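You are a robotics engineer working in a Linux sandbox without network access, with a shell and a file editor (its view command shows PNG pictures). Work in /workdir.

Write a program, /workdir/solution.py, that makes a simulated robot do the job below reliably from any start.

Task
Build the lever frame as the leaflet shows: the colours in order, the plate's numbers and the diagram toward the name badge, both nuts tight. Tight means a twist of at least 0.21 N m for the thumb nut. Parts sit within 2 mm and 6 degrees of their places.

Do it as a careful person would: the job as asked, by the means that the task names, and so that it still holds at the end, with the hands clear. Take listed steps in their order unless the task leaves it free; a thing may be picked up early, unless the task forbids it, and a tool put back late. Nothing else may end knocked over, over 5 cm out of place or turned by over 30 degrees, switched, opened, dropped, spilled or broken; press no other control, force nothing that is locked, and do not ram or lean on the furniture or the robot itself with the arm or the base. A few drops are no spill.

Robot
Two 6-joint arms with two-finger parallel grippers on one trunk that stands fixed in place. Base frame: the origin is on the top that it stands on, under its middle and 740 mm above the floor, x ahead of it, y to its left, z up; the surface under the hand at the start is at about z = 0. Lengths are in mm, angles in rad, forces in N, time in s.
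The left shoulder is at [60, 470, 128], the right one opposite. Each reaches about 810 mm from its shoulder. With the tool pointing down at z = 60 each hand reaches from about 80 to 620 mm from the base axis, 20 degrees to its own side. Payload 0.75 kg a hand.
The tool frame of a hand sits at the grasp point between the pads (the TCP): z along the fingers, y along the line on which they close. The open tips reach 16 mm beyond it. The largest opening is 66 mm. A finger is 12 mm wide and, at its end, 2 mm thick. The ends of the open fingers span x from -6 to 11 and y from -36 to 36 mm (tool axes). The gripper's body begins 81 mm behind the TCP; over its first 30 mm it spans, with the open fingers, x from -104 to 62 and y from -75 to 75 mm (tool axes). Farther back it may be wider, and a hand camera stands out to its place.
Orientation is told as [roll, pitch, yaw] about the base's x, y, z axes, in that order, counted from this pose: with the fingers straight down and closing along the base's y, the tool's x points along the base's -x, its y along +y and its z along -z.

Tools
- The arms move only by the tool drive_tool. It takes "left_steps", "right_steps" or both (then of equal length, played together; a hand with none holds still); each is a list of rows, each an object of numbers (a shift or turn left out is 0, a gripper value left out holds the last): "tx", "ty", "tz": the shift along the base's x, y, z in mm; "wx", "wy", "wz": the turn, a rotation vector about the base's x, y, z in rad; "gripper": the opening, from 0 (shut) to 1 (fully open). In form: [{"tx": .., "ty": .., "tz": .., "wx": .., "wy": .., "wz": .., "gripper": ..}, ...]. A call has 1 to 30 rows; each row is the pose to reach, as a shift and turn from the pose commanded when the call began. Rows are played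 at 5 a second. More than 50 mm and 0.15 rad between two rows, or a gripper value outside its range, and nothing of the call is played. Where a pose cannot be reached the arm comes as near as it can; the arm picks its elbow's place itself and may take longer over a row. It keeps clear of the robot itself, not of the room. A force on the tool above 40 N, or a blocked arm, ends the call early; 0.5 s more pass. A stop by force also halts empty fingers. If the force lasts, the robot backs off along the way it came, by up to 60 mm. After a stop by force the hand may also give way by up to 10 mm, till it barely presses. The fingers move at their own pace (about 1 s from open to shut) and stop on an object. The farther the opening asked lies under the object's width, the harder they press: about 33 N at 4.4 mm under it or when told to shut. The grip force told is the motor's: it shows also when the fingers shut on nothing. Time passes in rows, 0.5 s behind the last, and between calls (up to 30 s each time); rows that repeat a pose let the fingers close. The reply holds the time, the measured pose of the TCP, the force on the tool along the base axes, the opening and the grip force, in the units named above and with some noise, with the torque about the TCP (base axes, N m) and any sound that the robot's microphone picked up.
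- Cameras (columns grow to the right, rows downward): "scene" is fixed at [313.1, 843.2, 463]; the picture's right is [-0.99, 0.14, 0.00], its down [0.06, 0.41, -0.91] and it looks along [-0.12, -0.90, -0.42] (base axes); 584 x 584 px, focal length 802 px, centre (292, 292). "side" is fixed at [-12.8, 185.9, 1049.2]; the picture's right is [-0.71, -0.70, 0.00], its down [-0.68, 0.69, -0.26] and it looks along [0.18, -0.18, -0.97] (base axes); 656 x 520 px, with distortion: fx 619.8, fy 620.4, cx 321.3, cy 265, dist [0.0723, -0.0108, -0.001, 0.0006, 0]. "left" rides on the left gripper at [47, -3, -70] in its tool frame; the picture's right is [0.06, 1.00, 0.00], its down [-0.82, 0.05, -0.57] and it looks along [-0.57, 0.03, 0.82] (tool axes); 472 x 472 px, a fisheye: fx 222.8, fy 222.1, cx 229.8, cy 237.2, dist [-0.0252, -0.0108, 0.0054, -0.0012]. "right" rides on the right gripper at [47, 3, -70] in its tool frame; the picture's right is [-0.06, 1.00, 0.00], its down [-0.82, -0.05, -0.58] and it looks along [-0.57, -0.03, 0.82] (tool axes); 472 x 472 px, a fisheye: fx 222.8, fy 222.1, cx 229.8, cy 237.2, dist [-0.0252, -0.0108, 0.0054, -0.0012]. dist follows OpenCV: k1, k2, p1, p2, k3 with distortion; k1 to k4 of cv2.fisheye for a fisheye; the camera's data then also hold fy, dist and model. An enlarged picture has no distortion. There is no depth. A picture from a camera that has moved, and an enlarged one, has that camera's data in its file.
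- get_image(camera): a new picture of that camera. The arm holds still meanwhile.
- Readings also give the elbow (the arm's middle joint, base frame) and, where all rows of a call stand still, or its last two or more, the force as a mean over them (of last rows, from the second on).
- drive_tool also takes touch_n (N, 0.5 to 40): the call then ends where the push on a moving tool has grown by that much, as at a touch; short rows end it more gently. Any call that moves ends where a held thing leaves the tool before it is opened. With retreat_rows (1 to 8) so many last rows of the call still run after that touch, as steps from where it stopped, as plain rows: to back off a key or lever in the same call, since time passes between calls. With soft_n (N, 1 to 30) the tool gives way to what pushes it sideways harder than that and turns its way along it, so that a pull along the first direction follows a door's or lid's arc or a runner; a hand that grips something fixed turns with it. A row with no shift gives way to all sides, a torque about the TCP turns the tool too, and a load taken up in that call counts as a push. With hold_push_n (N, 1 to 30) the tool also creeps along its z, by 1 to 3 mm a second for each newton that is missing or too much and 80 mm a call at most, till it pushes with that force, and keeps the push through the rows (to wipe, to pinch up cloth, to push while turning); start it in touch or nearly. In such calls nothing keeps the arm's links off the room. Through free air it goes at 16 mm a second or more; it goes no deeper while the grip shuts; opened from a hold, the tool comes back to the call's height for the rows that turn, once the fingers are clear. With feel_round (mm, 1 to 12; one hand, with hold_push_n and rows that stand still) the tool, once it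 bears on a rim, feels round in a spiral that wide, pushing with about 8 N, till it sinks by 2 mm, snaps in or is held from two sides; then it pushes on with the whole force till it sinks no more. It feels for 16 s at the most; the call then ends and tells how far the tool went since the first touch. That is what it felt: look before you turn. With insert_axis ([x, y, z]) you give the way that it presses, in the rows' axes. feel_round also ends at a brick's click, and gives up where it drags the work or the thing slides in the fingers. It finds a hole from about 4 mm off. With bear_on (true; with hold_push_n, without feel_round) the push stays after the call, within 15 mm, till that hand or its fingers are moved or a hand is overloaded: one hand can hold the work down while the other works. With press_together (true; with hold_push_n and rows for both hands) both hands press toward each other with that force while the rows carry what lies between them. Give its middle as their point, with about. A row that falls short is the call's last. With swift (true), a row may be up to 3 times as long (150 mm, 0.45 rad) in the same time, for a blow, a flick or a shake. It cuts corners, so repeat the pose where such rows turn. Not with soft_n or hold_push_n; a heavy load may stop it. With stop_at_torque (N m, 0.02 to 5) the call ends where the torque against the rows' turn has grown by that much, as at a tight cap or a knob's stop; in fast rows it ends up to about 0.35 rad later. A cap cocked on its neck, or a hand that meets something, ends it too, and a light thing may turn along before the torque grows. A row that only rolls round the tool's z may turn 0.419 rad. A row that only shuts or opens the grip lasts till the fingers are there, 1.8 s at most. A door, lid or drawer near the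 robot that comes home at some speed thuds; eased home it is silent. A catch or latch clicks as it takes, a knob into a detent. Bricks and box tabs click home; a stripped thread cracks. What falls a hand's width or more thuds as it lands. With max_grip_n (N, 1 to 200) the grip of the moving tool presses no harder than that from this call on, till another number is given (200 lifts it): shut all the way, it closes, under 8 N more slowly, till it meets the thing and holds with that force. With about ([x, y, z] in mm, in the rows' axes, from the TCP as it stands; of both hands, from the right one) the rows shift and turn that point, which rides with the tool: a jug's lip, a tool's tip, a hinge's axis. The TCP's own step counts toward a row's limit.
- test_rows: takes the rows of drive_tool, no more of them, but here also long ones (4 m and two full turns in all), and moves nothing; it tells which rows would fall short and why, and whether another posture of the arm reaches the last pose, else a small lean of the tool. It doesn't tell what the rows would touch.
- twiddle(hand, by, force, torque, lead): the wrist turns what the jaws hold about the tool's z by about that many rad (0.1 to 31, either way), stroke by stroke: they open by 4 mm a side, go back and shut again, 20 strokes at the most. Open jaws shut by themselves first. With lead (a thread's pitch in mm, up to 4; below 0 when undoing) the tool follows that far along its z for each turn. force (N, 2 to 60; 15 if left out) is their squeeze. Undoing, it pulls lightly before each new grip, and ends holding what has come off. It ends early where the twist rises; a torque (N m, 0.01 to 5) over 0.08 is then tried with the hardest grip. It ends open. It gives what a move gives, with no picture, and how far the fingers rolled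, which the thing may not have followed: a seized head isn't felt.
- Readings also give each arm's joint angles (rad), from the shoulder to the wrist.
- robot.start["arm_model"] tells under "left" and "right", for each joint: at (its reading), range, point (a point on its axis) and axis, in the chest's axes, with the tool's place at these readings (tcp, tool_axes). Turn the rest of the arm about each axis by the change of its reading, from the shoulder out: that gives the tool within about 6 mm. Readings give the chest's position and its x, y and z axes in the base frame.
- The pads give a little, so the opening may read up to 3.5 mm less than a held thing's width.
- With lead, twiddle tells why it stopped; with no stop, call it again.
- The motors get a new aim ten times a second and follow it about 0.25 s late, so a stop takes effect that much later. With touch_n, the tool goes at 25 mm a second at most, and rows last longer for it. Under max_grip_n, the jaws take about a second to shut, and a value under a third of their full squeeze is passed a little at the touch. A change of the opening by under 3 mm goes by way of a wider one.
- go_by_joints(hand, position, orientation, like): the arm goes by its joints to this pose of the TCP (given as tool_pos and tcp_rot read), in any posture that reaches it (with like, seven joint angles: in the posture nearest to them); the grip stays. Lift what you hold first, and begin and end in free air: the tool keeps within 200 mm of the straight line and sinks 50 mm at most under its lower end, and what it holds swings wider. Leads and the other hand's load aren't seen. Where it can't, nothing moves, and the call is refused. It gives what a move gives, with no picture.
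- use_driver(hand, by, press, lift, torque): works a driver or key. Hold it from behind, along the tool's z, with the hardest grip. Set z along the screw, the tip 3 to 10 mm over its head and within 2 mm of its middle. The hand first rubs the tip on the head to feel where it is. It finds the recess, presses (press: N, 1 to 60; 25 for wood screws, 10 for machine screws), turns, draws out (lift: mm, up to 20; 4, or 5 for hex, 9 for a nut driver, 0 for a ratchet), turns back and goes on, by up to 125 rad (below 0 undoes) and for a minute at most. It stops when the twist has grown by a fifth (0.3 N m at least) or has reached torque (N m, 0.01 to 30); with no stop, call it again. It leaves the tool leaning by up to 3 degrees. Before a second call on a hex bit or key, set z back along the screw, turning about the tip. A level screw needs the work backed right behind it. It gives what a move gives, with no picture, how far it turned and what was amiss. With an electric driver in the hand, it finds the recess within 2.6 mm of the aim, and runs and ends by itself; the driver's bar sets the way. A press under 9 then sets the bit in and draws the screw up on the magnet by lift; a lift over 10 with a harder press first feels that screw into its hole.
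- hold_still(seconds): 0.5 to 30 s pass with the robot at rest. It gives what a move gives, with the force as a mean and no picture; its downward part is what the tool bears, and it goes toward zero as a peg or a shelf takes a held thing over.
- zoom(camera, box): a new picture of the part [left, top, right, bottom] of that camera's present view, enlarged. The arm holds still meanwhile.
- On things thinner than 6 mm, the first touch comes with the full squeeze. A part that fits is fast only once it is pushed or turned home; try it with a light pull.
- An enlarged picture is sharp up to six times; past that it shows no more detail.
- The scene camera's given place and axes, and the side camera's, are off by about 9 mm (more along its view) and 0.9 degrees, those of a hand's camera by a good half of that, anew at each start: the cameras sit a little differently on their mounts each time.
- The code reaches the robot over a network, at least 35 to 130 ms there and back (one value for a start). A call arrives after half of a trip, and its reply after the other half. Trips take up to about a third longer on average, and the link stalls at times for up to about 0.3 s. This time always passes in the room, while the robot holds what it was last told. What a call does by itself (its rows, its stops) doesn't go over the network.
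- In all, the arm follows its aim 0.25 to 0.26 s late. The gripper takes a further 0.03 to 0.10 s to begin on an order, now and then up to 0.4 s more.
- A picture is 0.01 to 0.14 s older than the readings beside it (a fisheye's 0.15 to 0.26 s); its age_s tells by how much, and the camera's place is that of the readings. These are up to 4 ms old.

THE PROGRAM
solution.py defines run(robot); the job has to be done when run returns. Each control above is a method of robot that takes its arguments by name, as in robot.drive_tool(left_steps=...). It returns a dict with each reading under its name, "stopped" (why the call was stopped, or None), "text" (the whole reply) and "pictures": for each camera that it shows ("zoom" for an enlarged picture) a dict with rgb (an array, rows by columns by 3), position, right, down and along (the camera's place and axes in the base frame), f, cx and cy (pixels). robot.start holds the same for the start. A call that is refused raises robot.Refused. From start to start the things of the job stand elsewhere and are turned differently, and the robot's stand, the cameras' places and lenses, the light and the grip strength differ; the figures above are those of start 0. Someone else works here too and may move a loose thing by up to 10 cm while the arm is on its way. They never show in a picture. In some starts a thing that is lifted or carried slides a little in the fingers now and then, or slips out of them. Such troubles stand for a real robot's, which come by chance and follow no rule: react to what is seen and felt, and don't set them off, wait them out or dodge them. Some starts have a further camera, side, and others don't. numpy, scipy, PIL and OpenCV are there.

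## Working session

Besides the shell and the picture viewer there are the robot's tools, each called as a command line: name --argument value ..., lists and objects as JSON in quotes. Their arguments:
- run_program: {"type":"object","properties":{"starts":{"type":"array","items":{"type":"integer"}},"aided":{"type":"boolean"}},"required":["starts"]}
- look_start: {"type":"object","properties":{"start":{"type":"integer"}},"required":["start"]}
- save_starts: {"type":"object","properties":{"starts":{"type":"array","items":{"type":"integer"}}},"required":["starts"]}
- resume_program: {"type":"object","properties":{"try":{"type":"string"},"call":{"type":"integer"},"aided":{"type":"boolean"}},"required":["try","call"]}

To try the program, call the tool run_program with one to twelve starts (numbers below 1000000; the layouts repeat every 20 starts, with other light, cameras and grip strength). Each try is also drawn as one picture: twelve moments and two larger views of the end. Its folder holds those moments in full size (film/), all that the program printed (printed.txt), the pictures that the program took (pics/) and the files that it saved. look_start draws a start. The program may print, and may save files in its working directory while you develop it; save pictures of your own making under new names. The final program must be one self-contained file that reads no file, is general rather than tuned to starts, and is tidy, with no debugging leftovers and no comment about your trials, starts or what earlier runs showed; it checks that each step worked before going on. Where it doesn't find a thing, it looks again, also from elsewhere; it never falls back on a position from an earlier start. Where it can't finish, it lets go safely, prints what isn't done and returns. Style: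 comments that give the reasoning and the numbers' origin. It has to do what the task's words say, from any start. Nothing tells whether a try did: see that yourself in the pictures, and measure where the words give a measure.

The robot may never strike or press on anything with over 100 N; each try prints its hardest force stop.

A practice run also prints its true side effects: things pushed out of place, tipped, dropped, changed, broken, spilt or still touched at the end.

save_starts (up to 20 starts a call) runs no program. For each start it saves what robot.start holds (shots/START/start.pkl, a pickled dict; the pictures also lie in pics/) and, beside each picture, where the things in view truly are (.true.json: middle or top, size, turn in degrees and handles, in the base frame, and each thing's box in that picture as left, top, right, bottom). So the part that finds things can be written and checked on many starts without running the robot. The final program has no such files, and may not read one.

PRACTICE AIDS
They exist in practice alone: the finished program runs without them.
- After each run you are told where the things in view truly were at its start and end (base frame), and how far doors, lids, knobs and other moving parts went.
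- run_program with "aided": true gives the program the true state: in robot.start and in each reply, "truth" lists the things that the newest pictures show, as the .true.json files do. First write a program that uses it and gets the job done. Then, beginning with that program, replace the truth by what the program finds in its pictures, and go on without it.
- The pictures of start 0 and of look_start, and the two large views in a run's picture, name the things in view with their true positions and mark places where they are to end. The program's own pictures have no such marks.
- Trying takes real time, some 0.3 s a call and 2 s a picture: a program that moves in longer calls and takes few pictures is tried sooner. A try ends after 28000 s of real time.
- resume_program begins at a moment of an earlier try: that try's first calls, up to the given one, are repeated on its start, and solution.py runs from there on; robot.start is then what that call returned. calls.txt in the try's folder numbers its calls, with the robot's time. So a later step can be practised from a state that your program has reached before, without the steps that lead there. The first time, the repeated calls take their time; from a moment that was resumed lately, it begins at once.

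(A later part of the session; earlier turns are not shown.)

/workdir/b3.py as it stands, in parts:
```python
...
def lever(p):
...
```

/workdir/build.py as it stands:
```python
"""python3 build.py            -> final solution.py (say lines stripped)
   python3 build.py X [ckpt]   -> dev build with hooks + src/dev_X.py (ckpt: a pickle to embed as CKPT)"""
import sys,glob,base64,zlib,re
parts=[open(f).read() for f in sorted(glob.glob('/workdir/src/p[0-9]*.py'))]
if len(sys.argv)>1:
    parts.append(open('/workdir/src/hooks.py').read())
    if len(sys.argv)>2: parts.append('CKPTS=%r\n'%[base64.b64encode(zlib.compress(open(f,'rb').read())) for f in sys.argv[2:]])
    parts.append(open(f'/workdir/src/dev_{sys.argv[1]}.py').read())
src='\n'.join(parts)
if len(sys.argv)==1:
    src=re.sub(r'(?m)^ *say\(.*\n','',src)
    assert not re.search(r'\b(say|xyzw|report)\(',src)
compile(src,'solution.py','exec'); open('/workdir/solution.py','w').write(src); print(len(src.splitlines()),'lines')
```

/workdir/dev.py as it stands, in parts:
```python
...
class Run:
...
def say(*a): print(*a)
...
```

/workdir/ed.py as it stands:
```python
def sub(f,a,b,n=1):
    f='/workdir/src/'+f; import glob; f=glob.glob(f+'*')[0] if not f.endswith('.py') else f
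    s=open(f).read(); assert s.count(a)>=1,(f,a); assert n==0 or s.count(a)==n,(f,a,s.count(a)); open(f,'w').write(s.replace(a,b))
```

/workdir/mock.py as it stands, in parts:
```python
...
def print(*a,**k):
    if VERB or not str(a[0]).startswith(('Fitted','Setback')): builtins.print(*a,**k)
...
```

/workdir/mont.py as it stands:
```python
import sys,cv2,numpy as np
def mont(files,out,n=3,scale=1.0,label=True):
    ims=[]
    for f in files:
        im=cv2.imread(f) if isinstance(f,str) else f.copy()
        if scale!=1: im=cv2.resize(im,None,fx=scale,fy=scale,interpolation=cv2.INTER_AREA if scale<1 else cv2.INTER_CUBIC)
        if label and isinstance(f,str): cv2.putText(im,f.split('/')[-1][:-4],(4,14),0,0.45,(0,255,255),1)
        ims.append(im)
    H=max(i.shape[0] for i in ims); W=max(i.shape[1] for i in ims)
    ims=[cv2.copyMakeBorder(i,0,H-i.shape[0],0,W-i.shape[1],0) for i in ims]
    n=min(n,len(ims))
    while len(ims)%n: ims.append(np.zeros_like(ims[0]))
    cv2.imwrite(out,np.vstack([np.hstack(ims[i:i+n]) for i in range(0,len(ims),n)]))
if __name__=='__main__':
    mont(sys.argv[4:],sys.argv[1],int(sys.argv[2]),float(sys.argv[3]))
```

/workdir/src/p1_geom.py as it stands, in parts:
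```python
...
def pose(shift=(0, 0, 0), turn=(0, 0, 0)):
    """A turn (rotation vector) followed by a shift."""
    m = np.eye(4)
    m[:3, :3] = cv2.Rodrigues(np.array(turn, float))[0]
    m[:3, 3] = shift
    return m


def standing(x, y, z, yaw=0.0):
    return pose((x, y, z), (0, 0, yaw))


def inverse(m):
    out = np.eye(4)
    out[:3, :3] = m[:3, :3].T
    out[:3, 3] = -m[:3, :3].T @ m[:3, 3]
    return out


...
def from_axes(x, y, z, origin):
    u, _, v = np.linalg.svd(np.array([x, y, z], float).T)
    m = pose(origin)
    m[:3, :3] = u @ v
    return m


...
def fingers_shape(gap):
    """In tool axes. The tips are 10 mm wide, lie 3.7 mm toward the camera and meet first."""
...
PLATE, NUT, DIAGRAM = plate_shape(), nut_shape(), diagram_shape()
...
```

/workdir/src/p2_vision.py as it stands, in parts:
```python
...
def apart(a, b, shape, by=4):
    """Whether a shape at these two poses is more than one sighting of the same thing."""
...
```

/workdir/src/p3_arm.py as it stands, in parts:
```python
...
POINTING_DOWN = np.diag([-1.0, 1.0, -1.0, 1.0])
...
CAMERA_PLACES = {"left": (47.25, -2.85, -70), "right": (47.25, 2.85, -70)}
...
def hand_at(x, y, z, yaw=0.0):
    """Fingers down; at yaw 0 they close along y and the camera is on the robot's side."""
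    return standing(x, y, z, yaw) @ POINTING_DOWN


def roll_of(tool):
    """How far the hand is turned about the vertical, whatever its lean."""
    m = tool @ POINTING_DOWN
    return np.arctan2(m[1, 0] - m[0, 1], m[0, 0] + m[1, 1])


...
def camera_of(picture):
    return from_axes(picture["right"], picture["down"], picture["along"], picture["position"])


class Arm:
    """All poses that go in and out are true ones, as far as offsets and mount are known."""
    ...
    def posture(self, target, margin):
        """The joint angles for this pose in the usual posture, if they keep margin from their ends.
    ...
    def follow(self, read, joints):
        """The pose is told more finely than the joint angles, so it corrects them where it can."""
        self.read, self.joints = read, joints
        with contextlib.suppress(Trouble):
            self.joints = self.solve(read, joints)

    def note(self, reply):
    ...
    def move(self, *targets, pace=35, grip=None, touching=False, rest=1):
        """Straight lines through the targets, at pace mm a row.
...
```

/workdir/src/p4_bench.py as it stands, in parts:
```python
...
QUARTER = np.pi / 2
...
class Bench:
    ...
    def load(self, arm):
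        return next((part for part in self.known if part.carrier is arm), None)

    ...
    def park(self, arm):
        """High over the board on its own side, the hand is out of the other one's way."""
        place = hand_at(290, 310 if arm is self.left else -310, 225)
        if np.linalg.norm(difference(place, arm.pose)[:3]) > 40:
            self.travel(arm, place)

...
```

```bash
cd /workdir && cat > e.py <<'E'
from dev import *
import glob
for name in ('039_start69','039_start68'):
  r=Run(name)
  for n,nm,k,o in r.replies[:8]:
    print(n,nm,o['time'],o['right_tool_pos'],o['right_tcp_rot'],o['right_joint angles'], o['left_tool_pos'])
  for f in sorted(glob.glob(f'runs/{name}/pics/00[0-8]_*json')):
    j=json.load(open(f)); 
    if 'right' in f.split('/')[-1] : print(f.split('/')[-1],{k:j[k] for k in j if k in('position','right','down','along','age_s')})
  # raw: camera in the tool's axes, by reply before each picture
  rep={n:o for n,nm,k,o in r.replies}
  for s in ('left','right'):
   rows=[]
   for l in r.looks:
    if l['side']==s and l['n']-1 in rep:
        o=rep[l['n']-1]; roll,pitch,yaw=o[s+'_tcp_rot']
        R=(standing(*o[s+'_tool_pos'],yaw)@pose(turn=(0,pitch,0))@pose(turn=(roll,0,0))@POINTING_DOWN)
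        c=camera_of(l['view'][0]); 
        rows.append((l['n'],(inverse(R)@c)[:3,3], R[:3,3]-(c[:3,3]-R[:3,:3]@CAMERA_PLACES[s]),np.degrees(yaw)))
   for x in rows[:6]+rows[8:40:4]: print(s,*x)
E
python3 e.py; sed -n 1,6p runs/039_start69/calls.txt | cut -c1-150
```

```text
1 hold_still 1.1 [315.8, -156.2, 216.6] [-0.008, 0.009, 0.007] [0.887, 0.162, 0.0, 1.401, 0.002, 1.59, 0.878] [331.2, 119.0, 215.9]
3 hold_still 2.2 [315.8, -156.2, 216.6] [-0.008, 0.009, 0.007] [0.887, 0.162, 0.0, 1.401, 0.002, 1.59, 0.878] [331.2, 119.1, 215.9]
5 drive_tool 4.6 [315.8, -156.2, 216.5] [-0.008, 0.009, 0.007] [0.887, 0.162, 0.0, 1.401, 0.002, 1.59, 0.878] [290.9, 309.5, 221.5]
7 drive_tool 6.8 [286.7, -310.5, 227.4] [-0.006, 0.005, 0.0] [0.614, -0.265, 0.0, 1.857, 0.0, 1.559, 0.614] [290.6, 309.7, 221.4]
9 drive_tool 9.0 [286.4, -310.7, 227.3] [-0.006, 0.005, 0.0] [0.614, -0.267, 0.0, 1.859, 0.0, 1.559, 0.614] [299.6, 151.3, 208.7]
11 drive_tool 14.2 [285.7, -310.9, 226.7] [-0.007, 0.007, 0.0] [0.614, -0.267, 0.0, 1.861, 0.0, 1.559, 0.614] [268.8, 92.2, 149.8]
13 drive_tool 19.1 [285.4, -311.2, 226.7] [-0.007, 0.007, 0.0] [0.614, -0.269, 0.0, 1.861, 0.0, 1.559, 0.614] [291.3, 20.7, 150.3]
15 drive_tool 22.6 [285.3, -311.4, 226.8] [-0.007, 0.007, 0.0] [0.614, -0.269, 0.0, 1.862, -0.002, 1.56, 0.614] [221.1, 60.0, 178.9]
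000_right.json {'position': [272.5, -151.9, 282.3], 'right': [0.0539, 0.9985, -0.0106], 'down': [0.8218, -0.0383, 0.5685], 'along': [0.5672, -0.0393, -0.8227], 'age_s': 0.187}
004_right.json {'position': [272.4, -152.0, 282.3], 'right': [0.0543, 0.9984, -0.0108], 'down': [0.8219, -0.0385, 0.5684], 'along': [0.5671, -0.0397, -0.8227], 'age_s': 0.188}
left 6 [ 47.67  -3.72 -70.96] [ 0.41  0.87 -0.96] 0.2291831180523293
left 10 [ 47.64  -3.53 -70.67] [ 0.39  0.68 -0.67] -0.17188733853924698
left 12 [ 47.19  -2.77 -70.8 ] [-0.08  0.07 -0.8 ] -89.89707805602616
left 14 [ 47.63  -3.4  -70.83] [ 0.39  0.55 -0.83] -0.2291831180523293
left 16 [ 48.65  -3.2  -70.64] [ 0.74  1.24 -0.64] 44.97718691776962
left 28 [ 48.01  -3.63 -70.78] [ 0.78  0.84 -0.7 ] 1.3178029288008934
left 68 [ 47.92  -3.63 -70.85] [ 0.81  0.73 -0.78] -4.927437038125079
left 101 [ 47.64  -3.54 -70.92] [ 0.52  0.67 -0.87] -4.8128454790989155
left 121 [ 47.47  -3.37 -70.91] [ 0.32  0.51 -0.89] -4.469070802020421
left 140 [ 47.69  -3.49 -70.99] [ 0.55  0.63 -0.95] -4.182591904455009
left 168 [ 47.88  -3.59 -70.85] [ 0.75  0.7  -0.79] -4.010704565915763
left 192 [ 47.49  -3.39 -71.03] [ 0.36  0.54 -1.  ] -3.2658594322456924
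left 231 [ 47.16  -2.58 -70.78] [-0.21  0.12 -0.8 ] -95.9131349048998
left 399 [ 47.62  -3.73 -70.69] [ 0.4   0.9  -0.65] 2.291831180523293
right 8 [ 44.43   3.71 -65.4 ] [-2.8  -0.83  4.62] 0.0
right 19 [ 44.28   3.79 -65.61] [-2.96 -0.95  4.39] 0.2864788975654116
right 21 [ 43.52   2.72 -65.43] [-0.14 -3.75  4.56] 89.72519071748692
right 23 [ 44.12   3.79 -65.68] [-3.14 -0.95  4.3 ] 0.2864788975654116
right 25 [ 45.04   3.93 -65.43] [-2.33  0.84  4.56] -45.492848933387364
right 38 [ 44.43   3.75 -65.31] [-2.81 -1.13  4.65] 0.40107045659157625
right 241 [ 44.04   3.79 -65.59] [-3.   -1.69  4.33] 9.969465635276324
right 260 [ 43.56   2.41 -65.34] [-0.88 -4.62  3.66] 83.82372542763945
right 278 [ 43.49   2.67 -65.13] [-0.69 -4.98  3.55] 83.88102120715251
right 295 [ 43.3    2.45 -65.38] [-0.97 -5.23  2.98] 83.88102120715251
right 325 [ 44.34   3.69 -65.56] [-3.97 -1.01  3.48] 0.40107045659157625
right 351 [ 43.55   2.66 -65.36] [-0.57 -4.38  3.98] 84.39668322277026
right 365 [ 43.51   2.56 -65.31] [-0.75 -4.81  3.52] 84.22479588423101
right 379 [ 43.61   2.37 -64.92] [-1.05 -5.14  3.43] 83.47995075056095
1 hold_still 1.1 [326.0, -132.8, 215.6] [-0.014, 0.012, 0.005] [0.902, 0.255, 0.0, 1.276, 0.002, 1.628, 0.897] [331.5, 120.4, 215.8]
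3 hold_still 2.2 [326.0, -132.8, 215.6] [-0.014, 0.012, 0.005] [0.902, 0.255, 0.0, 1.276, 0.002, 1.628, 0.897] [331.4, 120.4, 215.8]
5 drive_tool 4.6 [325.9, -132.8, 215.6] [-0.014, 0.012, 0.005] [0.902, 0.255, 0.0, 1.276, 0.002, 1.628, 0.897] [289.3, 309.1, 221.6]
7 drive_tool 7.0 [289.2, -309.2, 223.2] [-0.004, 0.005, -0.004] [0.611, -0.257, 0.0, 1.861, 0.002, 1.543, 0.614] [289.0, 309.2, 221.5]
9 drive_tool 9.1 [288.9, -309.5, 223.1] [-0.004, 0.007, -0.004] [0.611, -0.257, 0.0, 1.862, 0.002, 1.543, 0.614] [301.0, 150.4, 207.6]
11 drive_tool 13.7 [288.5, -309.8, 222.7] [-0.004, 0.007, -0.004] [0.611, -0.258, 0.0, 1.864, 0.002, 1.545, 0.614] [270.6, 92.2, 148.4]
13 drive_tool 18.5 [288.1, -310.1, 222.7] [-0.004, 0.009, -0.005] [0.611, -0.258, 0.0, 1.866, 0.002, 1.545, 0.614] [291.4, 20.8, 149.6]
15 drive_tool 21.9 [287.9, -310.3, 222.8] [-0.005, 0.009, -0.005] [0.609, -0.26, 0.0, 1.866, 0.002, 1.545, 0.614] [219.3, 59.1, 178.3]
000_right.json {'position': [280.6, -129.5, 285.7], 'right': [0.0538, 0.9984, -0.0151], 'down': [0.8244, -0.0358, 0.5648], 'along': [0.5634, -0.0428, -0.825], 'age_s': 0.211}
004_right.json {'position': [280.5, -129.5, 285.6], 'right': [0.0537, 0.9984, -0.0154], 'down': [0.8245, -0.0356, 0.5647], 'along': [0.5633, -0.043, -0.8251], 'age_s': 0.227}
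left 6 [ 47.9   -2.7  -71.39] [ 0.64 -0.14 -1.39] 0.0
left 10 [ 48.08  -3.02 -71.17] [ 0.83  0.17 -1.18] -0.2864788975654116
left 12 [ 47.18  -3.78 -71.27] [ 0.92  0.07 -1.28] -89.61059915846076
left 14 [ 48.19  -2.71 -71.24] [ 0.94 -0.14 -1.23] 0.0
left 16 [ 47.66  -2.71 -71.48] [ 0.39  0.19 -1.48] 44.97718691776962
left 28 [ 47.99  -2.89 -71.22] [ 0.7   0.04 -1.24] 4.411775022507339
left 70 [ 47.9   -3.01 -71.61] [ 0.61  0.04 -1.63] -4.583662361046586
left 94 [ 47.85  -2.98 -71.29] [ 0.56  0.04 -1.31] -4.182591904455009
left 115 [ 47.96  -3.4  -71.15] [ 0.7   0.44 -1.2 ] -4.698253920072751
left 135 [ 47.9   -3.21 -71.48] [ 0.61  0.24 -1.52] -4.8128454790989155
left 155 [ 47.67  -2.92 -71.2 ] [ 0.39 -0.01 -1.21] -4.8128454790989155
left 175 [ 47.92  -3.24 -71.59] [ 0.62  0.28 -1.63] -4.984732817638162
left 215 [ 46.93  -3.6  -71.12] [ 0.73  0.21 -1.15] -93.90778262194193
left 325 [ 47.    -3.53 -71.12] [ 0.67  0.16 -1.15] -94.02237418096809
right 8 [ 46.26   2.64 -69.58] [-0.99  0.22  0.42] -0.2291831180523293
right 19 [ 46.1    2.53 -69.47] [-1.15  0.32  0.53] 0.17188733853924698
right 21 [ 47.47   2.06 -69.69] [-0.78  0.23  0.31] 89.66789493797383
right 23 [ 46.25   2.36 -69.23] [-1.01  0.49  0.77] 0.2291831180523293
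right 25 [ 46.54   3.46 -69.59] [-0.94  0.08  0.41] -45.09177847679579
right 38 [ 46.19   2.7  -69.65] [-1.04  0.21  0.38] -3.20856365273261
right 225 [ 46.49   2.31 -69.17] [-0.79  0.47  0.84] 6.18794418741289
right 244 [ 47.14   1.78 -69.62] [-1.07  0.12  0.4 ] 77.40659812217422
right 265 [ 47.47   1.59 -69.41] [-1.18  0.4   0.64] 77.69307701973963
right 279 [ 47.39   1.95 -69.28] [-0.85  0.23  0.75] 77.40659812217422
right 290 [ 47.36   1.58 -69.63] [-1.23  0.34  0.39] 77.17741500412188
right 302 [ 46.55   2.37 -69.34] [-0.77  0.35  0.67] 10.313240312354818
right 533 [ 47.19   1.63 -69.77] [-1.19  0.22  0.26] 77.17741500412188
right 611 [ 47.34   1.67 -69.31] [-1.11  0.35  0.71] 77.00552766558265
1 1.1 s hold_still
2 1.2 s get_image
3 2.2 s hold_still
4 2.3 s get_image
5 4.6 s drive_tool
6 4.6 s get_image
```

save_starts --starts '[69,49,29,68,67,66,65,64]'

```text
shots/69: start.pkl, pics/000_scene.true.json, pics/000_right.true.json, pics/000_left.true.json, pics/000_side.true.json
shots/49: start.pkl, pics/000_scene.true.json, pics/000_right.true.json, pics/000_left.true.json, pics/000_side.true.json
shots/29: start.pkl, pics/000_scene.true.json, pics/000_right.true.json, pics/000_left.true.json, pics/000_side.true.json
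shots/68: start.pkl, pics/000_scene.true.json, pics/000_right.true.json, pics/000_left.true.json, pics/000_side.true.json
shots/67: start.pkl, pics/000_scene.true.json, pics/000_right.true.json, pics/000_left.true.json, pics/000_side.true.json
shots/66: start.pkl, pics/000_scene.true.json, pics/000_right.true.json, pics/000_left.true.json, pics/000_side.true.json
shots/65: start.pkl, pics/000_scene.true.json, pics/000_right.true.json, pics/000_left.true.json, pics/000_side.true.json
shots/64: start.pkl, pics/000_scene.true.json, pics/000_right.true.json, pics/000_left.true.json, pics/000_side.true.json
```

```bash
cd /workdir; cat > e.py <<'E'
from dev import *
import glob
for f in sorted(glob.glob('shots/*/start.pkl'),key=lambda f:int(f.split('/')[1])):
    st=pickle.load(open(f,'rb')); out=[]
    for s in ('left','right'):
        m=st['arm_model'][s]; chest=np.array(st['chest position'])
        H=from_axes(*m['tool_axes'],m['tcp']+chest); c=camera_of(st['pictures'][s])
        roll,pitch,yaw=st[s+'_tcp_rot']
        R=(standing(*st[s+'_tool_pos'],yaw)@pose(turn=(0,pitch,0))@pose(turn=(roll,0,0))@POINTING_DOWN)
        g=lambda v:' '.join(f'{x:5.1f}' for x in v)
        out.append('model '+g((inverse(H)@c)[:3,3]-CAMERA_PLACES[s])+' read '+g((inverse(R)@c)[:3,3]-CAMERA_PLACES[s]))
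    print(f.split('/')[1].rjust(3),' | '.join(out), g(chest))
E
python3 e.py
```

```text
  0 model  -0.5  -0.4  -1.2 read  -0.6  -0.1  -1.2 | model   1.1   0.7   0.6 read   1.0   0.8   0.5   0.2   0.1 128.0
  1 model   0.3  -0.4  -1.0 read   0.4  -0.5  -1.2 | model  -0.8   0.5   0.4 read  -0.8   0.5   0.3  -0.1   0.0 128.0
  2 model  -0.6  -0.0  -1.1 read  -0.5   0.0  -1.0 | model   0.7   0.5   0.4 read   0.8   0.5   0.5  -0.0  -0.0 127.9
  3 model   0.2   0.7  -1.1 read   0.3   0.5  -1.1 | model  -0.0  -1.0   0.7 read   0.1  -0.9   0.7  -0.1  -0.0 128.0
  4 model  -0.6   0.4  -1.4 read  -0.5   0.5  -1.5 | model   0.9  -0.2   0.6 read   0.6   0.1   0.7  -0.0   0.0 128.0
  5 model  -0.6   0.3  -0.9 read  -0.4   0.3  -1.0 | model   0.6  -0.3   0.7 read   0.7  -0.2   0.5  -0.1   0.0 128.1
  6 model   0.4   0.5  -1.3 read   0.4   0.5  -1.2 | model  -3.9  -1.4   5.6 read  -3.9  -1.4   5.7  -0.0   0.2 128.0
  7 model   0.3  -0.5  -1.1 read  -0.0  -0.5  -1.0 | model  -0.3   1.0   0.4 read  -0.6   0.9   0.3   0.1  -0.1 128.0
  8 model   0.4  -0.6  -1.1 read  -0.0  -0.5  -0.9 | model  -0.7   0.7   0.5 read  -0.8   0.7   0.5   0.2   0.1 128.0
  9 model   0.4   0.7  -1.0 read   0.3   0.4  -1.3 | model  -0.1  -0.8   0.5 read   0.2  -1.1   0.3  -0.0  -0.1 128.1
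 10 model  -0.3  -0.3  -1.6 read  -0.2  -0.1  -1.5 | model   0.5   1.1   0.5 read   0.5   0.9   0.6   0.1   0.0 127.9
 11 model  -0.6   0.0  -1.0 read  -0.6   0.1  -1.1 | model   0.9  -0.0   0.4 read   0.8   0.0   0.5  -0.0   0.1 128.0
 12 model   0.7   0.7  -1.5 read   0.7   0.6  -1.6 | model  -0.6  -0.8   0.6 read  -0.3  -0.9   0.9  -0.1  -0.0 128.0
 13 model   1.5   0.1   0.5 read   1.8  -0.1   0.5 | model   0.6   0.3   0.4 read   0.8   0.3   0.5  -0.1  -0.1 128.0
 14 model   0.2  -0.7  -1.5 read   0.4  -0.8  -1.7 | model  -0.7   0.7   0.6 read  -0.6   0.7   0.5  -0.1  -0.0 128.0
 15 model   0.2   0.8  -1.2 read   0.1   0.6  -1.1 | model   0.5  -0.8   0.5 read   0.5  -0.9   0.5  -0.0   0.0 128.0
 16 model   0.2   0.4  -0.6 read   0.2   0.5  -0.7 | model  -0.3  -0.7   0.2 read  -0.4  -0.7   0.1   0.0   0.0 128.0
 17 model   0.6   0.4  -0.9 read   0.5   0.7  -1.0 | model  -0.4  -1.0   0.5 read  -0.5  -0.7   0.6   0.1   0.2 128.1
 18 model   0.0  -0.5  -0.6 read   0.1  -0.6  -0.8 | model  -0.4   0.7   0.7 read  -0.4   0.5   0.7   0.1   0.0 128.2
 19 model  -0.6   0.3  -1.3 read  -0.8   0.1  -1.1 | model   1.3   0.0   0.6 read   1.2   0.0   0.7   0.1   0.0 128.0
 29 model   0.1  -0.5  -1.3 read   0.2  -0.6  -1.3 | model  -0.6   0.6   0.4 read  -0.5   0.5   0.6  -0.2  -0.1 127.9
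 49 model   0.6  -0.2  -1.0 read   0.2  -0.4  -1.2 | model  -0.6   0.1   0.5 read  -0.7   0.1   0.6   0.2  -0.1 128.0
 64 model   0.7   0.3  -1.0 read   0.5   0.2  -0.9 | model  -0.5  -0.6   0.1 read  -0.5  -0.7   0.3   0.1   0.0 127.8
 65 model   1.1   0.7  -0.8 read   0.6   0.7  -1.2 | model  -0.5  -0.7   0.7 read  -0.7  -1.0   0.4   0.2   0.1 128.2
 66 model   0.7   0.5  -1.3 read   0.7   0.3  -1.3 | model  -0.7  -0.4   0.5 read  -0.6  -0.8   0.8  -0.1  -0.0 127.9
 67 model  -0.4   0.6  -1.4 read  -0.2   0.7  -1.2 | model   0.6  -0.6   0.3 read   0.8  -0.6   0.5  -0.1   0.1 127.8
 68 model   0.4  -0.1  -1.4 read   0.4  -0.3  -1.4 | model  -1.1  -0.4   0.5 read  -0.9  -0.3   0.4  -0.1   0.1 128.1
 69 model   0.6  -0.7  -0.9 read   0.5  -0.7  -0.9 | model  -3.2   1.1   4.6 read  -3.3   1.0   4.7   0.1   0.0 128.1
```

```bash
cd /workdir && grep -n "def park" -A14 src/p4_bench.py; grep -n "CAMERA_PLACES\|told_mount\|bias" src/*.py mock.py dev.py | grep -v "^src/p3" | cut -c1-170; grep -n "class \|def " mock.py | head -50; cat src/dev_survey.py; cat mocks.sh
```

```text
144:    def park(self, arm):
145-        """High over the board on its own side, the hand is out of the other one's way."""
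146-        place = hand_at(290, 310 if arm is self.left else -310, 225)
147-        if np.linalg.norm(difference(place, arm.pose)[:3]) > 40:
148-            self.travel(arm, place)
149-
150-    def back_off(self, arm):
151-        """Straight up is the way out of every socket and stud, and over whatever has fallen."""
152-        here = arm.pose
153-        upright = hand_at(*here[:3, 3], np.clip(roll_of(here), -2, 2))
154-        for tool, rise in itertools.product((here, upright), np.arange(205 - here[2, 3], 10, -20)):
155-            if arm.reaches(raised(tool, rise)):
156-                return arm.move(raised(tool, rise), pace=10)
src/hooks.py:80:    for a in job.arms: a.__dict__.setdefault('bias', np.zeros(3)); a.force = 0
src/p5_watch.py:161:            view = View(arm.look().lens, arm.told_mount)
src/p5_watch.py:163:            seen.pose = inverse(arm.told_mount) @ seen.pose
mock.py:39:            k.home_tool=from_axes(*m['tool_axes'],m['tcp']+ch); k.q=k.home.copy(); k.gap=66.; k.cmd=hand_at(*k.home_tool[:3,3]); k.qc=k.solve(k.cmd,k.q); k.bia
mock.py:108:            rc=s.reach(k); aim=k.qc-k.bias-DROOP*rc; lag=FRICTION_LAG*[1,rc,1,1,1,1]
10:def xyzw(m): return np.r_[m[:3,3],np.degrees(turn_of(m))]
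12:def say(*a):
17:def report(job,part=None): return ''
18:class Thing:
19:    def __init__(s,name,shape,p): s.name,s.shape,s.pose,s.holder,s.local=name,shape,p,None,None
31:class Refused(Exception): pass
32:class Robot:
34:    def __init__(s):
41:    def reach(s,k): return np.linalg.norm((apply(k.forward(k.q)[0],(0,0,-110))-k.points[1])[:2])/400
42:    def reply(s,name,dt):
49:    def hold_still(s,seconds): return s.reply('hold',seconds)
50:    def test_rows(s,**k): return s.reply('test',0)
51:    def get_image(s,camera,name=None):
54:    def zoom(s,camera,box):
57:    def land(s,w,fall):
78:    def fingers(s,k,g):
98:    def drive_tool(s,left_steps=None,right_steps=None,max_grip_n=None):
139:def fit(views,shape,guess,spread,blockers=NOTHING,pivot=(0,0,0),starts=4):
154:def search(view,shape,rests,middle,half,yaws,blockers=NOTHING,most=8,possible=None):
161:class Search:
162:    def __init__(s,view,shape,blockers,unlike=None): s.view,s.shape,s.blockers=view,BASE if shape is FRAME else shape,blockers
163:    def anywhere(s,rests,yaws,middle,half): return search(s.view,s.shape,rests,middle,half,yaws,s.blockers)
164:    def any_way(s,place): return 0,place
166:def looks_like(view,part,place,blockers):
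169:def print(*a,**k):
173:    def steps(s):
def experiment(robot):
    arms = [Arm(robot, s) for s in ('left', 'right')]
    pickle.dump([freeze(a) for a in arms], open('arms.pkl', 'wb'))
    for a, s in zip(arms, (1, -1)):
        a.move(hand_at(250, s * 300, 230), rest=2)
    for a, s in zip(arms, (1, -1)):
        a.look()
        for g in (66, 30, 10):
            a.grip(g); robot.hold_still(seconds=0.5)
            a.look(corners(a.tool, (-15, 18), span(g / 2 + 14), (-24, 20)))
        a.grip(66)
        B = standing(280, 48, 0, -np.pi / 2)
        for x, y, z, yaw in ((300, 150, 210, 0), (290, 30, 120, 0), (270, 90, 120, -90), (220, 60, 170, 45), (290, 100, 110, -40), (260, 10, 160, -120)):
            a.move(hand_at(x, 30 + s * (y - 30) - (40 if s < 0 else 0), z, s * np.radians(yaw)), rest=2)
            a.look(); a.look(corners(B, span(150), span(70), (0, 40)))
        if s > 0:
            a.move(hand_at(230, 50, 220) @ pose(turn=(0, -0.5, 0)), rest=2); a.look()
        a.move(hand_at(250, s * 100, 230), hand_at(250, s * 300, 230), rest=2)
#!/bin/bash
# mocks.sh "args" "args" ... two at a time
printf '%s\n' "$@" | xargs -P2 -I{} sh -c 'OMP_NUM_THREADS=1 OPENBLAS_NUM_THREADS=1 timeout 280 python3 /workdir/mock.py {} > "/tmp/mk_{}.txt" 2>&1'
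for a in "$@"; do echo "== $a"; cut -c1-200 "/tmp/mk_$a.txt" | tail -${N:-14}; done
```

```bash
cd /workdir && sed -n 1,56p mock.py | cut -c1-330; sed -n 100,156p src/p4_bench.py
```

```text
"""Logic test without the simulator: ideal vision, a crude world. python3 mock.py START SEED [slip] [move] [-v]"""
import sys,pickle,json,glob,time,collections
import numpy as np, cv2
for f in sorted(glob.glob('/workdir/src/p[0-9]*.py')): exec(compile(open(f).read(),f,'exec'))
np.set_printoptions(precision=1,suppress=True,linewidth=170)
VERB='-v' in sys.argv; args=[a for a in sys.argv[1:] if a[0]!='-']
START,SEED=int(args[0]),int(args[1]); SLIP=float(args[2]) if len(args)>2 else 0; MOVE=float(args[3]) if len(args)>3 else 0
ONLY=args[4] if len(args)>4 else ''
rng=np.random.default_rng(SEED)
def xyzw(m): return np.r_[m[:3,3],np.degrees(turn_of(m))]
WAYS=collections.Counter()
def say(*a):
    if a[0]=='   way':
        WAYS[a[1]]+=1
        if a[1]<15 and not VERB: print('   narrow',a[1],R.n,' < '.join(f.name for f in __import__('traceback').extract_stack()[-3:-7:-1]))
    if VERB or a[0] in('TROUBLE',): print(f'[{R.n} {R.t:.0f}]',*a,*([' < '.join(f.name+str(f.lineno) for f in __import__('traceback').extract_tb(a[1].__traceback__)[:0:-1])] if a[0]=='TROUBLE' else []))
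def report(job,part=None): return ''
class Thing:
    def __init__(s,name,shape,p): s.name,s.shape,s.pose,s.holder,s.local=name,shape,p,None,None
SH={'base':BASE,'signal':LEVER,'pillar':PILLAR,'plate':PLATE,'nut':NUT,'diagram':DIAGRAM}
W=[]
for c in ['scene','side','left','right']:
    try: th=json.load(open(f'shots/{START}/pics/000_{c}.true.json'))['things']
    except FileNotFoundError: continue
    for t in th:
        sh=next((v for k,v in SH.items() if k in t['name']),None)
        if sh and not any(np.linalg.norm(w.pose[:2,3]-t['centre'][:2])<3 for w in W):
            W.append(Thing(t['name'],sh,standing(*t['centre'][:2],{BASE:0,PLATE:18}.get(sh,6),np.radians(t['yaw']))))
assert len(W)==13,len(W)
B=next(w for w in W if w.shape is BASE)
class Refused(Exception): pass
class Robot:
    Refused=Refused
    def __init__(s):
        s.start=pickle.load(open(f'shots/{START}/start.pkl','rb')); s.t=0; s.n=0; s.k={}; s.calls=collections.Counter(); s.bumps={}
        for side in('left','right'):
            k=object.__new__(Arm); k.side=side; m,ch=s.start['arm_model'][side],np.array(s.start['chest position'])
            k.home=np.array(m['at'])[JOINTS]; k.points=np.array(m['point'])[JOINTS]+ch; k.axes=unit(np.array(m['axis'])[JOINTS]); k.limits=np.array(m['range'])[JOINTS]
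            k.home_tool=from_axes(*m['tool_axes'],m['tcp']+ch); k.q=k.home.copy(); k.gap=66.; k.cmd=hand_at(*k.home_tool[:3,3]); k.qc=k.solve(k.cmd,k.q); k.bias=k.qc-k.q-DROOP*s.reach(k); k.tq=0.02
            k.pic=s.start['pictures'][side]; k.mount=inverse(k.home_tool)@camera_of(k.pic); k.nut=None; k.squeeze=200; s.k[side]=k
    def reach(s,k): return np.linalg.norm((apply(k.forward(k.q)[0],(0,0,-110))-k.points[1])[:2])/400
    def reply(s,name,dt):
        s.n+=1; s.t+=dt+0.15; s.calls[name]+=1; out=dict(stopped=None,text='',time=s.t)
        for side,k in s.k.items():
            m=k.forward(k.q)[0]; r=(m@POINTING_DOWN)[:3,:3]
            out[side+'_tool_pos']=m[:3,3]; out[side+'_tcp_rot']=[np.arctan2(r[2,1],r[2,2]),-np.arcsin(r[2,0]),np.arctan2(r[1,0],r[0,0])]
            out[side+'_joint angles']=np.insert(k.q,2,0); out[side+'_finger_gap']=k.gap; out[side+'_ft_torque']=[0,0,k.tq]; out[side+'_ft_force']=[0,0,1]
        return out
    def hold_still(s,seconds): return s.reply('hold',seconds)
    def test_rows(s,**k): return s.reply('test',0)
    def get_image(s,camera,name=None):
        k=s.k[camera]; c=k.forward(k.q)[0]@k.mount; out=s.reply('pic',0)
        out['pictures']={name or camera:dict(k.pic,position=c[:3,3],right=c[:3,0],down=c[:3,1],along=c[:3,2])}; return out
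    def zoom(s,camera,box):
        assert 0<=box[0]<box[2]<=472 and 0<=box[1]<box[3]<=472,box
        return s.get_image(camera,'zoom')

        # Ways lead over things, or along the free strip between the work and the robot.
        aside = 130 if arm is self.left else -130
        spots = [start, target]
        upright = [hand_at(*end[:3, 3], roll_of(end)) for end in spots if end[2, 2] > -0.94]
        for end in spots + upright:
            rises = [0] + [z - end[2, 3] for z in range(80, 290, 34) if z > end[2, 3] + 10]
            ahead = 45 if end[0, 3] < 175 else max(-80, 150 - end[0, 3])
            shifts = itertools.product((0, ahead), (0, aside), rises)
            spots += [pose(shift) @ end for shift in shifts if any(shift)]
        places = np.array([spot[:3, 3] for spot in spots])
        costs = np.linalg.norm(places[:, None] - places, axis=2) + 60      # corners take time too
        reaches = functools.cache(lambda i: i < 2 or arm.reaches(spots[i]))
        while True:
            before = dijkstra(costs, indices=0, return_predecessors=True)[1]
            if before[1] < 0:
                return None
            way = [1]
            while way[0]:
                way.insert(0, before[way[0]])
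            for i, j in zip(way, way[1:]):
                if not reaches(j):
                    costs[:, j] = np.inf
                    break
                if not passes(i, j):
                    costs[i, j] = np.inf
                    break
            else:
                return [spots[i] for i in way[1:]]

    def travel(self, arm, target, grip=None):
        """At full pace the hand strays up to 10 mm from its line; in a narrow gap it goes slowly.

        The long plate gets room to swing in the fingers as well, where that can be had."""
        load, choices = self.load(arm), [(35, 15), (12, 6), (8, 1)]
        if load and load.shape is PLATE:
            choices.insert(0, (35, 15, (-0.22, 0, 0.22)))
        for pace, *margins in choices:
            way = self.way(arm, target, max(arm.gap, grip or 0), *margins)
            if way:
                say('   way', margins[0] + len(margins) - 1, len(way))
                return arm.move(*way, pace=pace, grip=grip, rest=2)
        raise Trouble(f"the {arm.side} hand finds no free way")

    def park(self, arm):
        """High over the board on its own side, the hand is out of the other one's way."""
        place = hand_at(290, 310 if arm is self.left else -310, 225)
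        if np.linalg.norm(difference(place, arm.pose)[:3]) > 40:
            self.travel(arm, place)

    def back_off(self, arm):
        """Straight up is the way out of every socket and stud, and over whatever has fallen."""
        here = arm.pose
        upright = hand_at(*here[:3, 3], np.clip(roll_of(here), -2, 2))
        for tool, rise in itertools.product((here, upright), np.arange(205 - here[2, 3], 10, -20)):
            if arm.reaches(raised(tool, rise)):
                return arm.move(raised(tool, rise), pace=10)
```

```bash
cd /workdir && rm -rf src_old11 && cp -r src src_old11 && cat > ta.py <<'E'
from ed import sub
sub('p3','''# In tool axes: the description's figures, with the decimals that the cameras' data give.
CAMERA_PLACES = {"left": (47.25, -2.85, -70), "right": (47.25, 2.85, -70)}
''','')
sub('p3','''        self.bias = np.zeros(3)
        reply = robot.hold_still(seconds=0.5)
        self.note(reply)
''','''        self.bias = np.zeros(3)         # the steady error of the hand's position as read
        self.note(robot.hold_still(seconds=0.5))
''')
sub('p3','''        # The hand's position is read with a steady error of a mm or so, but the camera's is not.
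        self.bias = self.read[:3, :3] @ (CAMERA_PLACES[side] - self.told_mount[:3, 3])
        self.told_mount[:3, 3] = CAMERA_PLACES[side]
        self.note(reply)
''','')
sub('p3','''    def look(self, points=None):
''','''    def match_camera(self):
        """The hand's position is read with a steady error of a mm or so, but the camera's is not.
        As the hand rolls and leans that error stays, while the camera's place on it turns along."""
        here, rates, gaps = self.pose, [], []
        for turn in ((0, 0, QUARTER if self.side == "left" else -QUARTER), (0, 0.6, 0), (0, 0, 0)):
            self.move(here @ pose(turn=turn), rest=2)
            camera = camera_of(self.robot.get_image(camera=self.side)["pictures"][self.side])
            rates.append(np.hstack([camera[:3, :3] @ self.told_mount[:3, :3].T, np.eye(3)]))
            gaps.append(camera[:3, 3] - self.read[:3, 3])
        best = np.linalg.lstsq(np.vstack(rates), np.concatenate(gaps), rcond=None)[0]
        self.told_mount[:3, 3], shift = best[:3], best[3:]
        self.bias, self.aim = self.bias - shift, pose(shift) @ self.aim
        self.follow(pose(shift) @ self.read, self.joints)
        say('match', self.side, np.round(best, 2), np.round(np.vstack(rates) @ best - np.concatenate(gaps), 2))

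    def look(self, points=None):
''')
sub('p5','''            self.park(arm)
            shape = fingers_shape(arm.gap)
''','''            self.park(arm)
            arm.match_camera()
            shape = fingers_shape(arm.gap)
''')
sub('p6','''    # Off its middle, so that the camera comes down beyond the last lever. Leaning, the hand also
    # gets that lever's handle between the two bars that lie 73 mm behind the TCP, 30 mm apart.
    PLATE: (pose((57, 0, 0), (0, 0.13, 0))''','''    # Off its middle, so that the camera comes down beyond the last lever. The lean keeps that
    # lever's handle off the camera's bracket, which lies 73 mm behind the TCP.
    PLATE: (pose((57, 0, 0), (0, 0.22, 0))''')
E
python3 ta.py && cat > e.py <<'E'
from dev import *
import glob
class R:
    def __init__(s,st): s.start=st
    def hold_still(s,seconds): return s.start
    def get_image(s,camera): return s.start
worst={}
for f in sorted(glob.glob('shots/*/start.pkl')):
    st=pickle.load(open(f,'rb'))
    for side,y in (('left',310),('right',-310)):
        a=Arm(R(st),side)
        for turn in ((0,0,QUARTER),(0,0,-QUARTER),(0,0.6,0),(0,-0.6,0)):
            t=hand_at(290,y,225)@pose(turn=turn); q=a.posture(t,0.0)
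            m=-9 if q is None else np.minimum(q-a.limits[:,0],a.limits[:,1]-q).min()
            k=(side,turn); 
            if k not in worst or m<worst[k][0]: worst[k]=(round(m,2),q,round(roll_of(t),2),t[:3,2])
for k,v in worst.items(): print(k,*v)
E
python3 e.py
```

```text
('left', (0, 0, 1.5707963267948966)) 0.66 [ 0.61 -0.26  1.86 -0.    1.54 -0.96] -1.57 [ 0.  0. -1.]
('left', (0, 0, -1.5707963267948966)) 0.66 [ 0.61 -0.26  1.86  0.    1.54  2.18] 1.57 [ 0.  0. -1.]
('left', (0, 0.6, 0)) 0.2 [0.44 0.07 1.61 0.27 2.   0.48] 0.0 [-0.56  0.   -0.83]
('left', (0, -0.6, 0)) 0.91 [ 0.94 -0.53  2.19 -0.52  1.15  1.07] 0.0 [ 0.56  0.   -0.83]
('right', (0, 0, 1.5707963267948966)) 0.66 [ 0.61 -0.26  1.86  0.    1.54  2.18] -1.57 [ 0.  0. -1.]
('right', (0, 0, -1.5707963267948966)) 0.66 [ 0.61 -0.26  1.86 -0.    1.54 -0.96] 1.57 [ 0.  0. -1.]
('right', (0, 0.6, 0)) 0.2 [0.44 0.07 1.61 0.27 2.   0.48] 0.0 [-0.56  0.   -0.83]
('right', (0, -0.6, 0)) 0.91 [ 0.94 -0.53  2.19 -0.52  1.15  1.07] 0.0 [ 0.56  0.   -0.83]
```

```bash
cd /workdir && cat > ta.py <<'E'
from ed import sub
sub('p3','''((0, 0, QUARTER if self.side == "left" else -QUARTER), (0, 0.6, 0), (0, 0, 0))''','''((0, 0, QUARTER), (0, -0.6, 0), (0, 0, 0))''')
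E
python3 ta.py && grep -n "FROM\|UPTO" mock.py | cut -c1-200; time (FROM=8 UPTO=9 N=4 ./mocks.sh "6 1" "69 1" "18 1" "9 1" "13 1" "2 1"); python3 build.py a
```

```text
171:if 'FROM' in __import__('os').environ:
174:        st=_steps(s); k=int(__import__('os').environ['FROM'])
179:        return st[:int(__import__('os').environ.get('UPTO',99))]
== 6 1
The lever frame is built.
start 6 seed 1 calls 95 sim 116 cpu 7 {15: 8, 16: 1} 
 bumps {}
 ends [array([290., 320., 205.]), array([ 290., -310.,  225.])] OFF: ['track diagram', 'thumb nut', 'thumb nut']
== 69 1
The lever frame is built.
start 69 seed 1 calls 94 sim 116 cpu 8 {15: 8, 16: 1} 
 bumps {}
 ends [array([290., 320., 205.]), array([ 290., -310.,  225.])] OFF: ['track diagram', 'thumb nut', 'thumb nut']
== 18 1
The lever frame is built.
start 18 seed 1 calls 95 sim 117 cpu 8 {15: 8, 16: 1} 
 bumps {}
 ends [array([290., 320., 205.]), array([ 290., -310.,  225.])] OFF: ['track diagram', 'thumb nut', 'thumb nut']
== 9 1
The lever frame is built.
start 9 seed 1 calls 94 sim 116 cpu 7 {15: 8, 16: 1} 
 bumps {}
 ends [array([290., 320., 205.]), array([ 290., -310.,  225.])] OFF: ['track diagram', 'thumb nut', 'thumb nut']
== 13 1
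The lever frame is built.
start 13 seed 1 calls 95 sim 116 cpu 5 {15: 8, 16: 1} 
 bumps {}
 ends [array([290., 320., 205.]), array([ 290., -310.,  225.])] OFF: ['track diagram', 'thumb nut', 'thumb nut']
== 2 1
The lever frame is built.
start 2 seed 1 calls 93 sim 116 cpu 5 {15: 8, 16: 1} 
 bumps {}
 ends [array([290., 320., 205.]), array([ 290., -310.,  225.])] OFF: ['track diagram', 'thumb nut', 'thumb nut']
2463 lines
real	0m22.395s
user	0m42.658s
sys	0m0.918s
```

run_program --starts '[69,6]'

```text
start 69: the program ran to its end; ended at 1338 s after 836 calls; force stops 0; side effects: none; picture: runs/041_start69/film.png
truly, at the start (base frame, mm): lever frame base middle [287.0, 40.0, 36.0], turned -96.0 degrees; yellow signal lever middle [305.0, 335.0, 67.0], turned -89.0 degrees; red signal lever middle [217.0, 389.0, 67.0], turned -89.0 degrees; blue signal lever middle [306.0, 279.0, 67.0], turned -89.0 degrees; black signal lever middle [219.0, 333.0, 67.0], turned -89.0 degrees; brown signal lever middle [303.0, 391.0, 67.0], turned -89.0 degrees; white signal lever middle [220.0, 277.0, 67.0], turned -89.0 degrees; slotted plate middle [293.0, -285.0, 21.0], turned -87.0 degrees; spacer pillar middle [208.0, -174.0, 23.0], turned -87.0 degrees; spacer pillar middle [210.0, -224.0, 23.0], turned -87.0 degrees; track diagram middle [383.0, -281.0, 60.0], turned -87.0 degrees; thumb nut middle [218.0, -328.0, 13.0], turned 93.0 degrees; thumb nut middle [220.0, -393.0, 13.0], turned 93.0 degrees; lever frame leaflet middle [493.0, 60.0, 133.0], turned -87.0 degrees; fittings board middle [298.0, -285.0, 10.0], turned -87.0 degrees; lever board middle [262.0, 334.0, 7.0], turned -89.0 degrees
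truly, at the end (base frame, mm): lever frame base middle [287.0, 40.0, 36.0], turned -96.0 degrees; yellow signal lever middle [277.0, 116.0, 79.0], turned -96.0 degrees; red signal lever middle [273.0, 86.0, 79.0], turned -96.0 degrees; blue signal lever middle [270.0, 56.0, 79.0], turned -96.0 degrees; black signal lever middle [267.0, 27.0, 79.0], turned -96.0 degrees; brown signal lever middle [264.0, -4.0, 79.0], turned -96.0 degrees; white signal lever middle [261.0, -33.0, 79.0], turned -96.0 degrees; slotted plate middle [269.0, 42.0, 55.0], turned -96.0 degrees; spacer pillar middle [281.0, 163.0, 35.0], turned -79.0 degrees; spacer pillar middle [257.0, -79.0, 35.0], turned -20.0 degrees; track diagram middle [330.0, 35.0, 72.0], turned -96.0 degrees; thumb nut middle [281.0, 163.0, 64.0], turned 111.0 degrees; thumb nut middle [257.0, -80.0, 64.0], turned 174.0 degrees; fittings board middle [298.0, -285.0, 10.0], turned -87.0 degrees; lever board middle [262.0, 334.0, 7.0], turned -89.0 degrees; lever frame leaflet middle [493.0, 60.0, 133.0], turned -87.0 degrees
Fitted: the yellow lever
Fitted: the red lever
Fitted: the blue lever
Fitted: the black lever
Fitted: the brown lever
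Fitted: the white lever
Fitted: the left pillar
Fitted: the right pillar
Setback: the right hand's load has turned or slipped
Fitted: the plate
Setback: the right hand's load has turned or slipped
Setback: the right arm: stopped in row 20 (right hand): the held thing left the tool; the commanded pose is now the measured one
Fitted: the left nut
Fitted: the right nut
Fitted: the diagram
The lever frame is built.
calls 836 time 1337.6 real 1804

start 6: the program ran to its end; ended at 1193 s after 720 calls; force stops 0; side effects: none; picture: runs/041_start6/film.png
truly, at the start (base frame, mm): lever frame base middle [261.0, 29.0, 36.0], turned -91.0 degrees; yellow signal lever middle [310.0, 324.0, 67.0], turned -88.0 degrees; red signal lever middle [222.0, 377.0, 67.0], turned -88.0 degrees; blue signal lever middle [312.0, 268.0, 67.0], turned -88.0 degrees; black signal lever middle [224.0, 321.0, 67.0], turned -88.0 degrees; brown signal lever middle [308.0, 380.0, 67.0], turned -88.0 degrees; white signal lever middle [226.0, 265.0, 67.0], turned -88.0 degrees; slotted plate middle [285.0, -285.0, 21.0], turned -90.0 degrees; spacer pillar middle [205.0, -170.0, 23.0], turned -90.0 degrees; spacer pillar middle [205.0, -220.0, 23.0], turned -90.0 degrees; track diagram middle [375.0, -285.0, 60.0], turned -90.0 degrees; thumb nut middle [208.0, -325.0, 13.0], turned 90.0 degrees; thumb nut middle [208.0, -390.0, 13.0], turned 90.0 degrees; lever frame leaflet middle [500.0, 51.0, 133.0], turned -90.0 degrees; lever board middle [267.0, 322.0, 7.0], turned -88.0 degrees; fittings board middle [290.0, -285.0, 10.0], turned -90.0 degrees
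truly, at the end (base frame, mm): lever frame base middle [262.0, 29.0, 36.0], turned -91.0 degrees; yellow signal lever middle [245.0, 104.0, 79.0], turned -91.0 degrees; red signal lever middle [244.0, 74.0, 79.0], turned -91.0 degrees; blue signal lever middle [244.0, 44.0, 79.0], turned -91.0 degrees; black signal lever middle [243.0, 14.0, 79.0], turned -91.0 degrees; brown signal lever middle [242.0, -16.0, 79.0], turned -91.0 degrees; white signal lever middle [242.0, -46.0, 79.0], turned -91.0 degrees; slotted plate middle [244.0, 29.0, 55.0], turned -92.0 degrees; spacer pillar middle [246.0, 152.0, 35.0], turned 125.0 degrees; spacer pillar middle [241.0, -92.0, 35.0], turned -10.0 degrees; track diagram middle [305.0, 28.0, 72.0], turned -91.0 degrees; thumb nut middle [246.0, 151.0, 64.0], turned -43.0 degrees; thumb nut middle [241.0, -93.0, 64.0], turned 137.0 degrees; lever board middle [267.0, 322.0, 7.0], turned -88.0 degrees; fittings board middle [290.0, -285.0, 10.0], turned -90.0 degrees; lever frame leaflet middle [500.0, 51.0, 133.0], turned -90.0 degrees
Fitted: the yellow lever
Fitted: the red lever
Fitted: the blue lever
Fitted: the black lever
Fitted: the brown lever
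Fitted: the white lever
Fitted: the left pillar
Fitted: the right pillar
Fitted: the plate
Setback: the nut is not where it was
Fitted: the left nut
Fitted: the right nut
Fitted: the diagram
The lever frame is built.
calls 720 time 1192.7 real 1633
```

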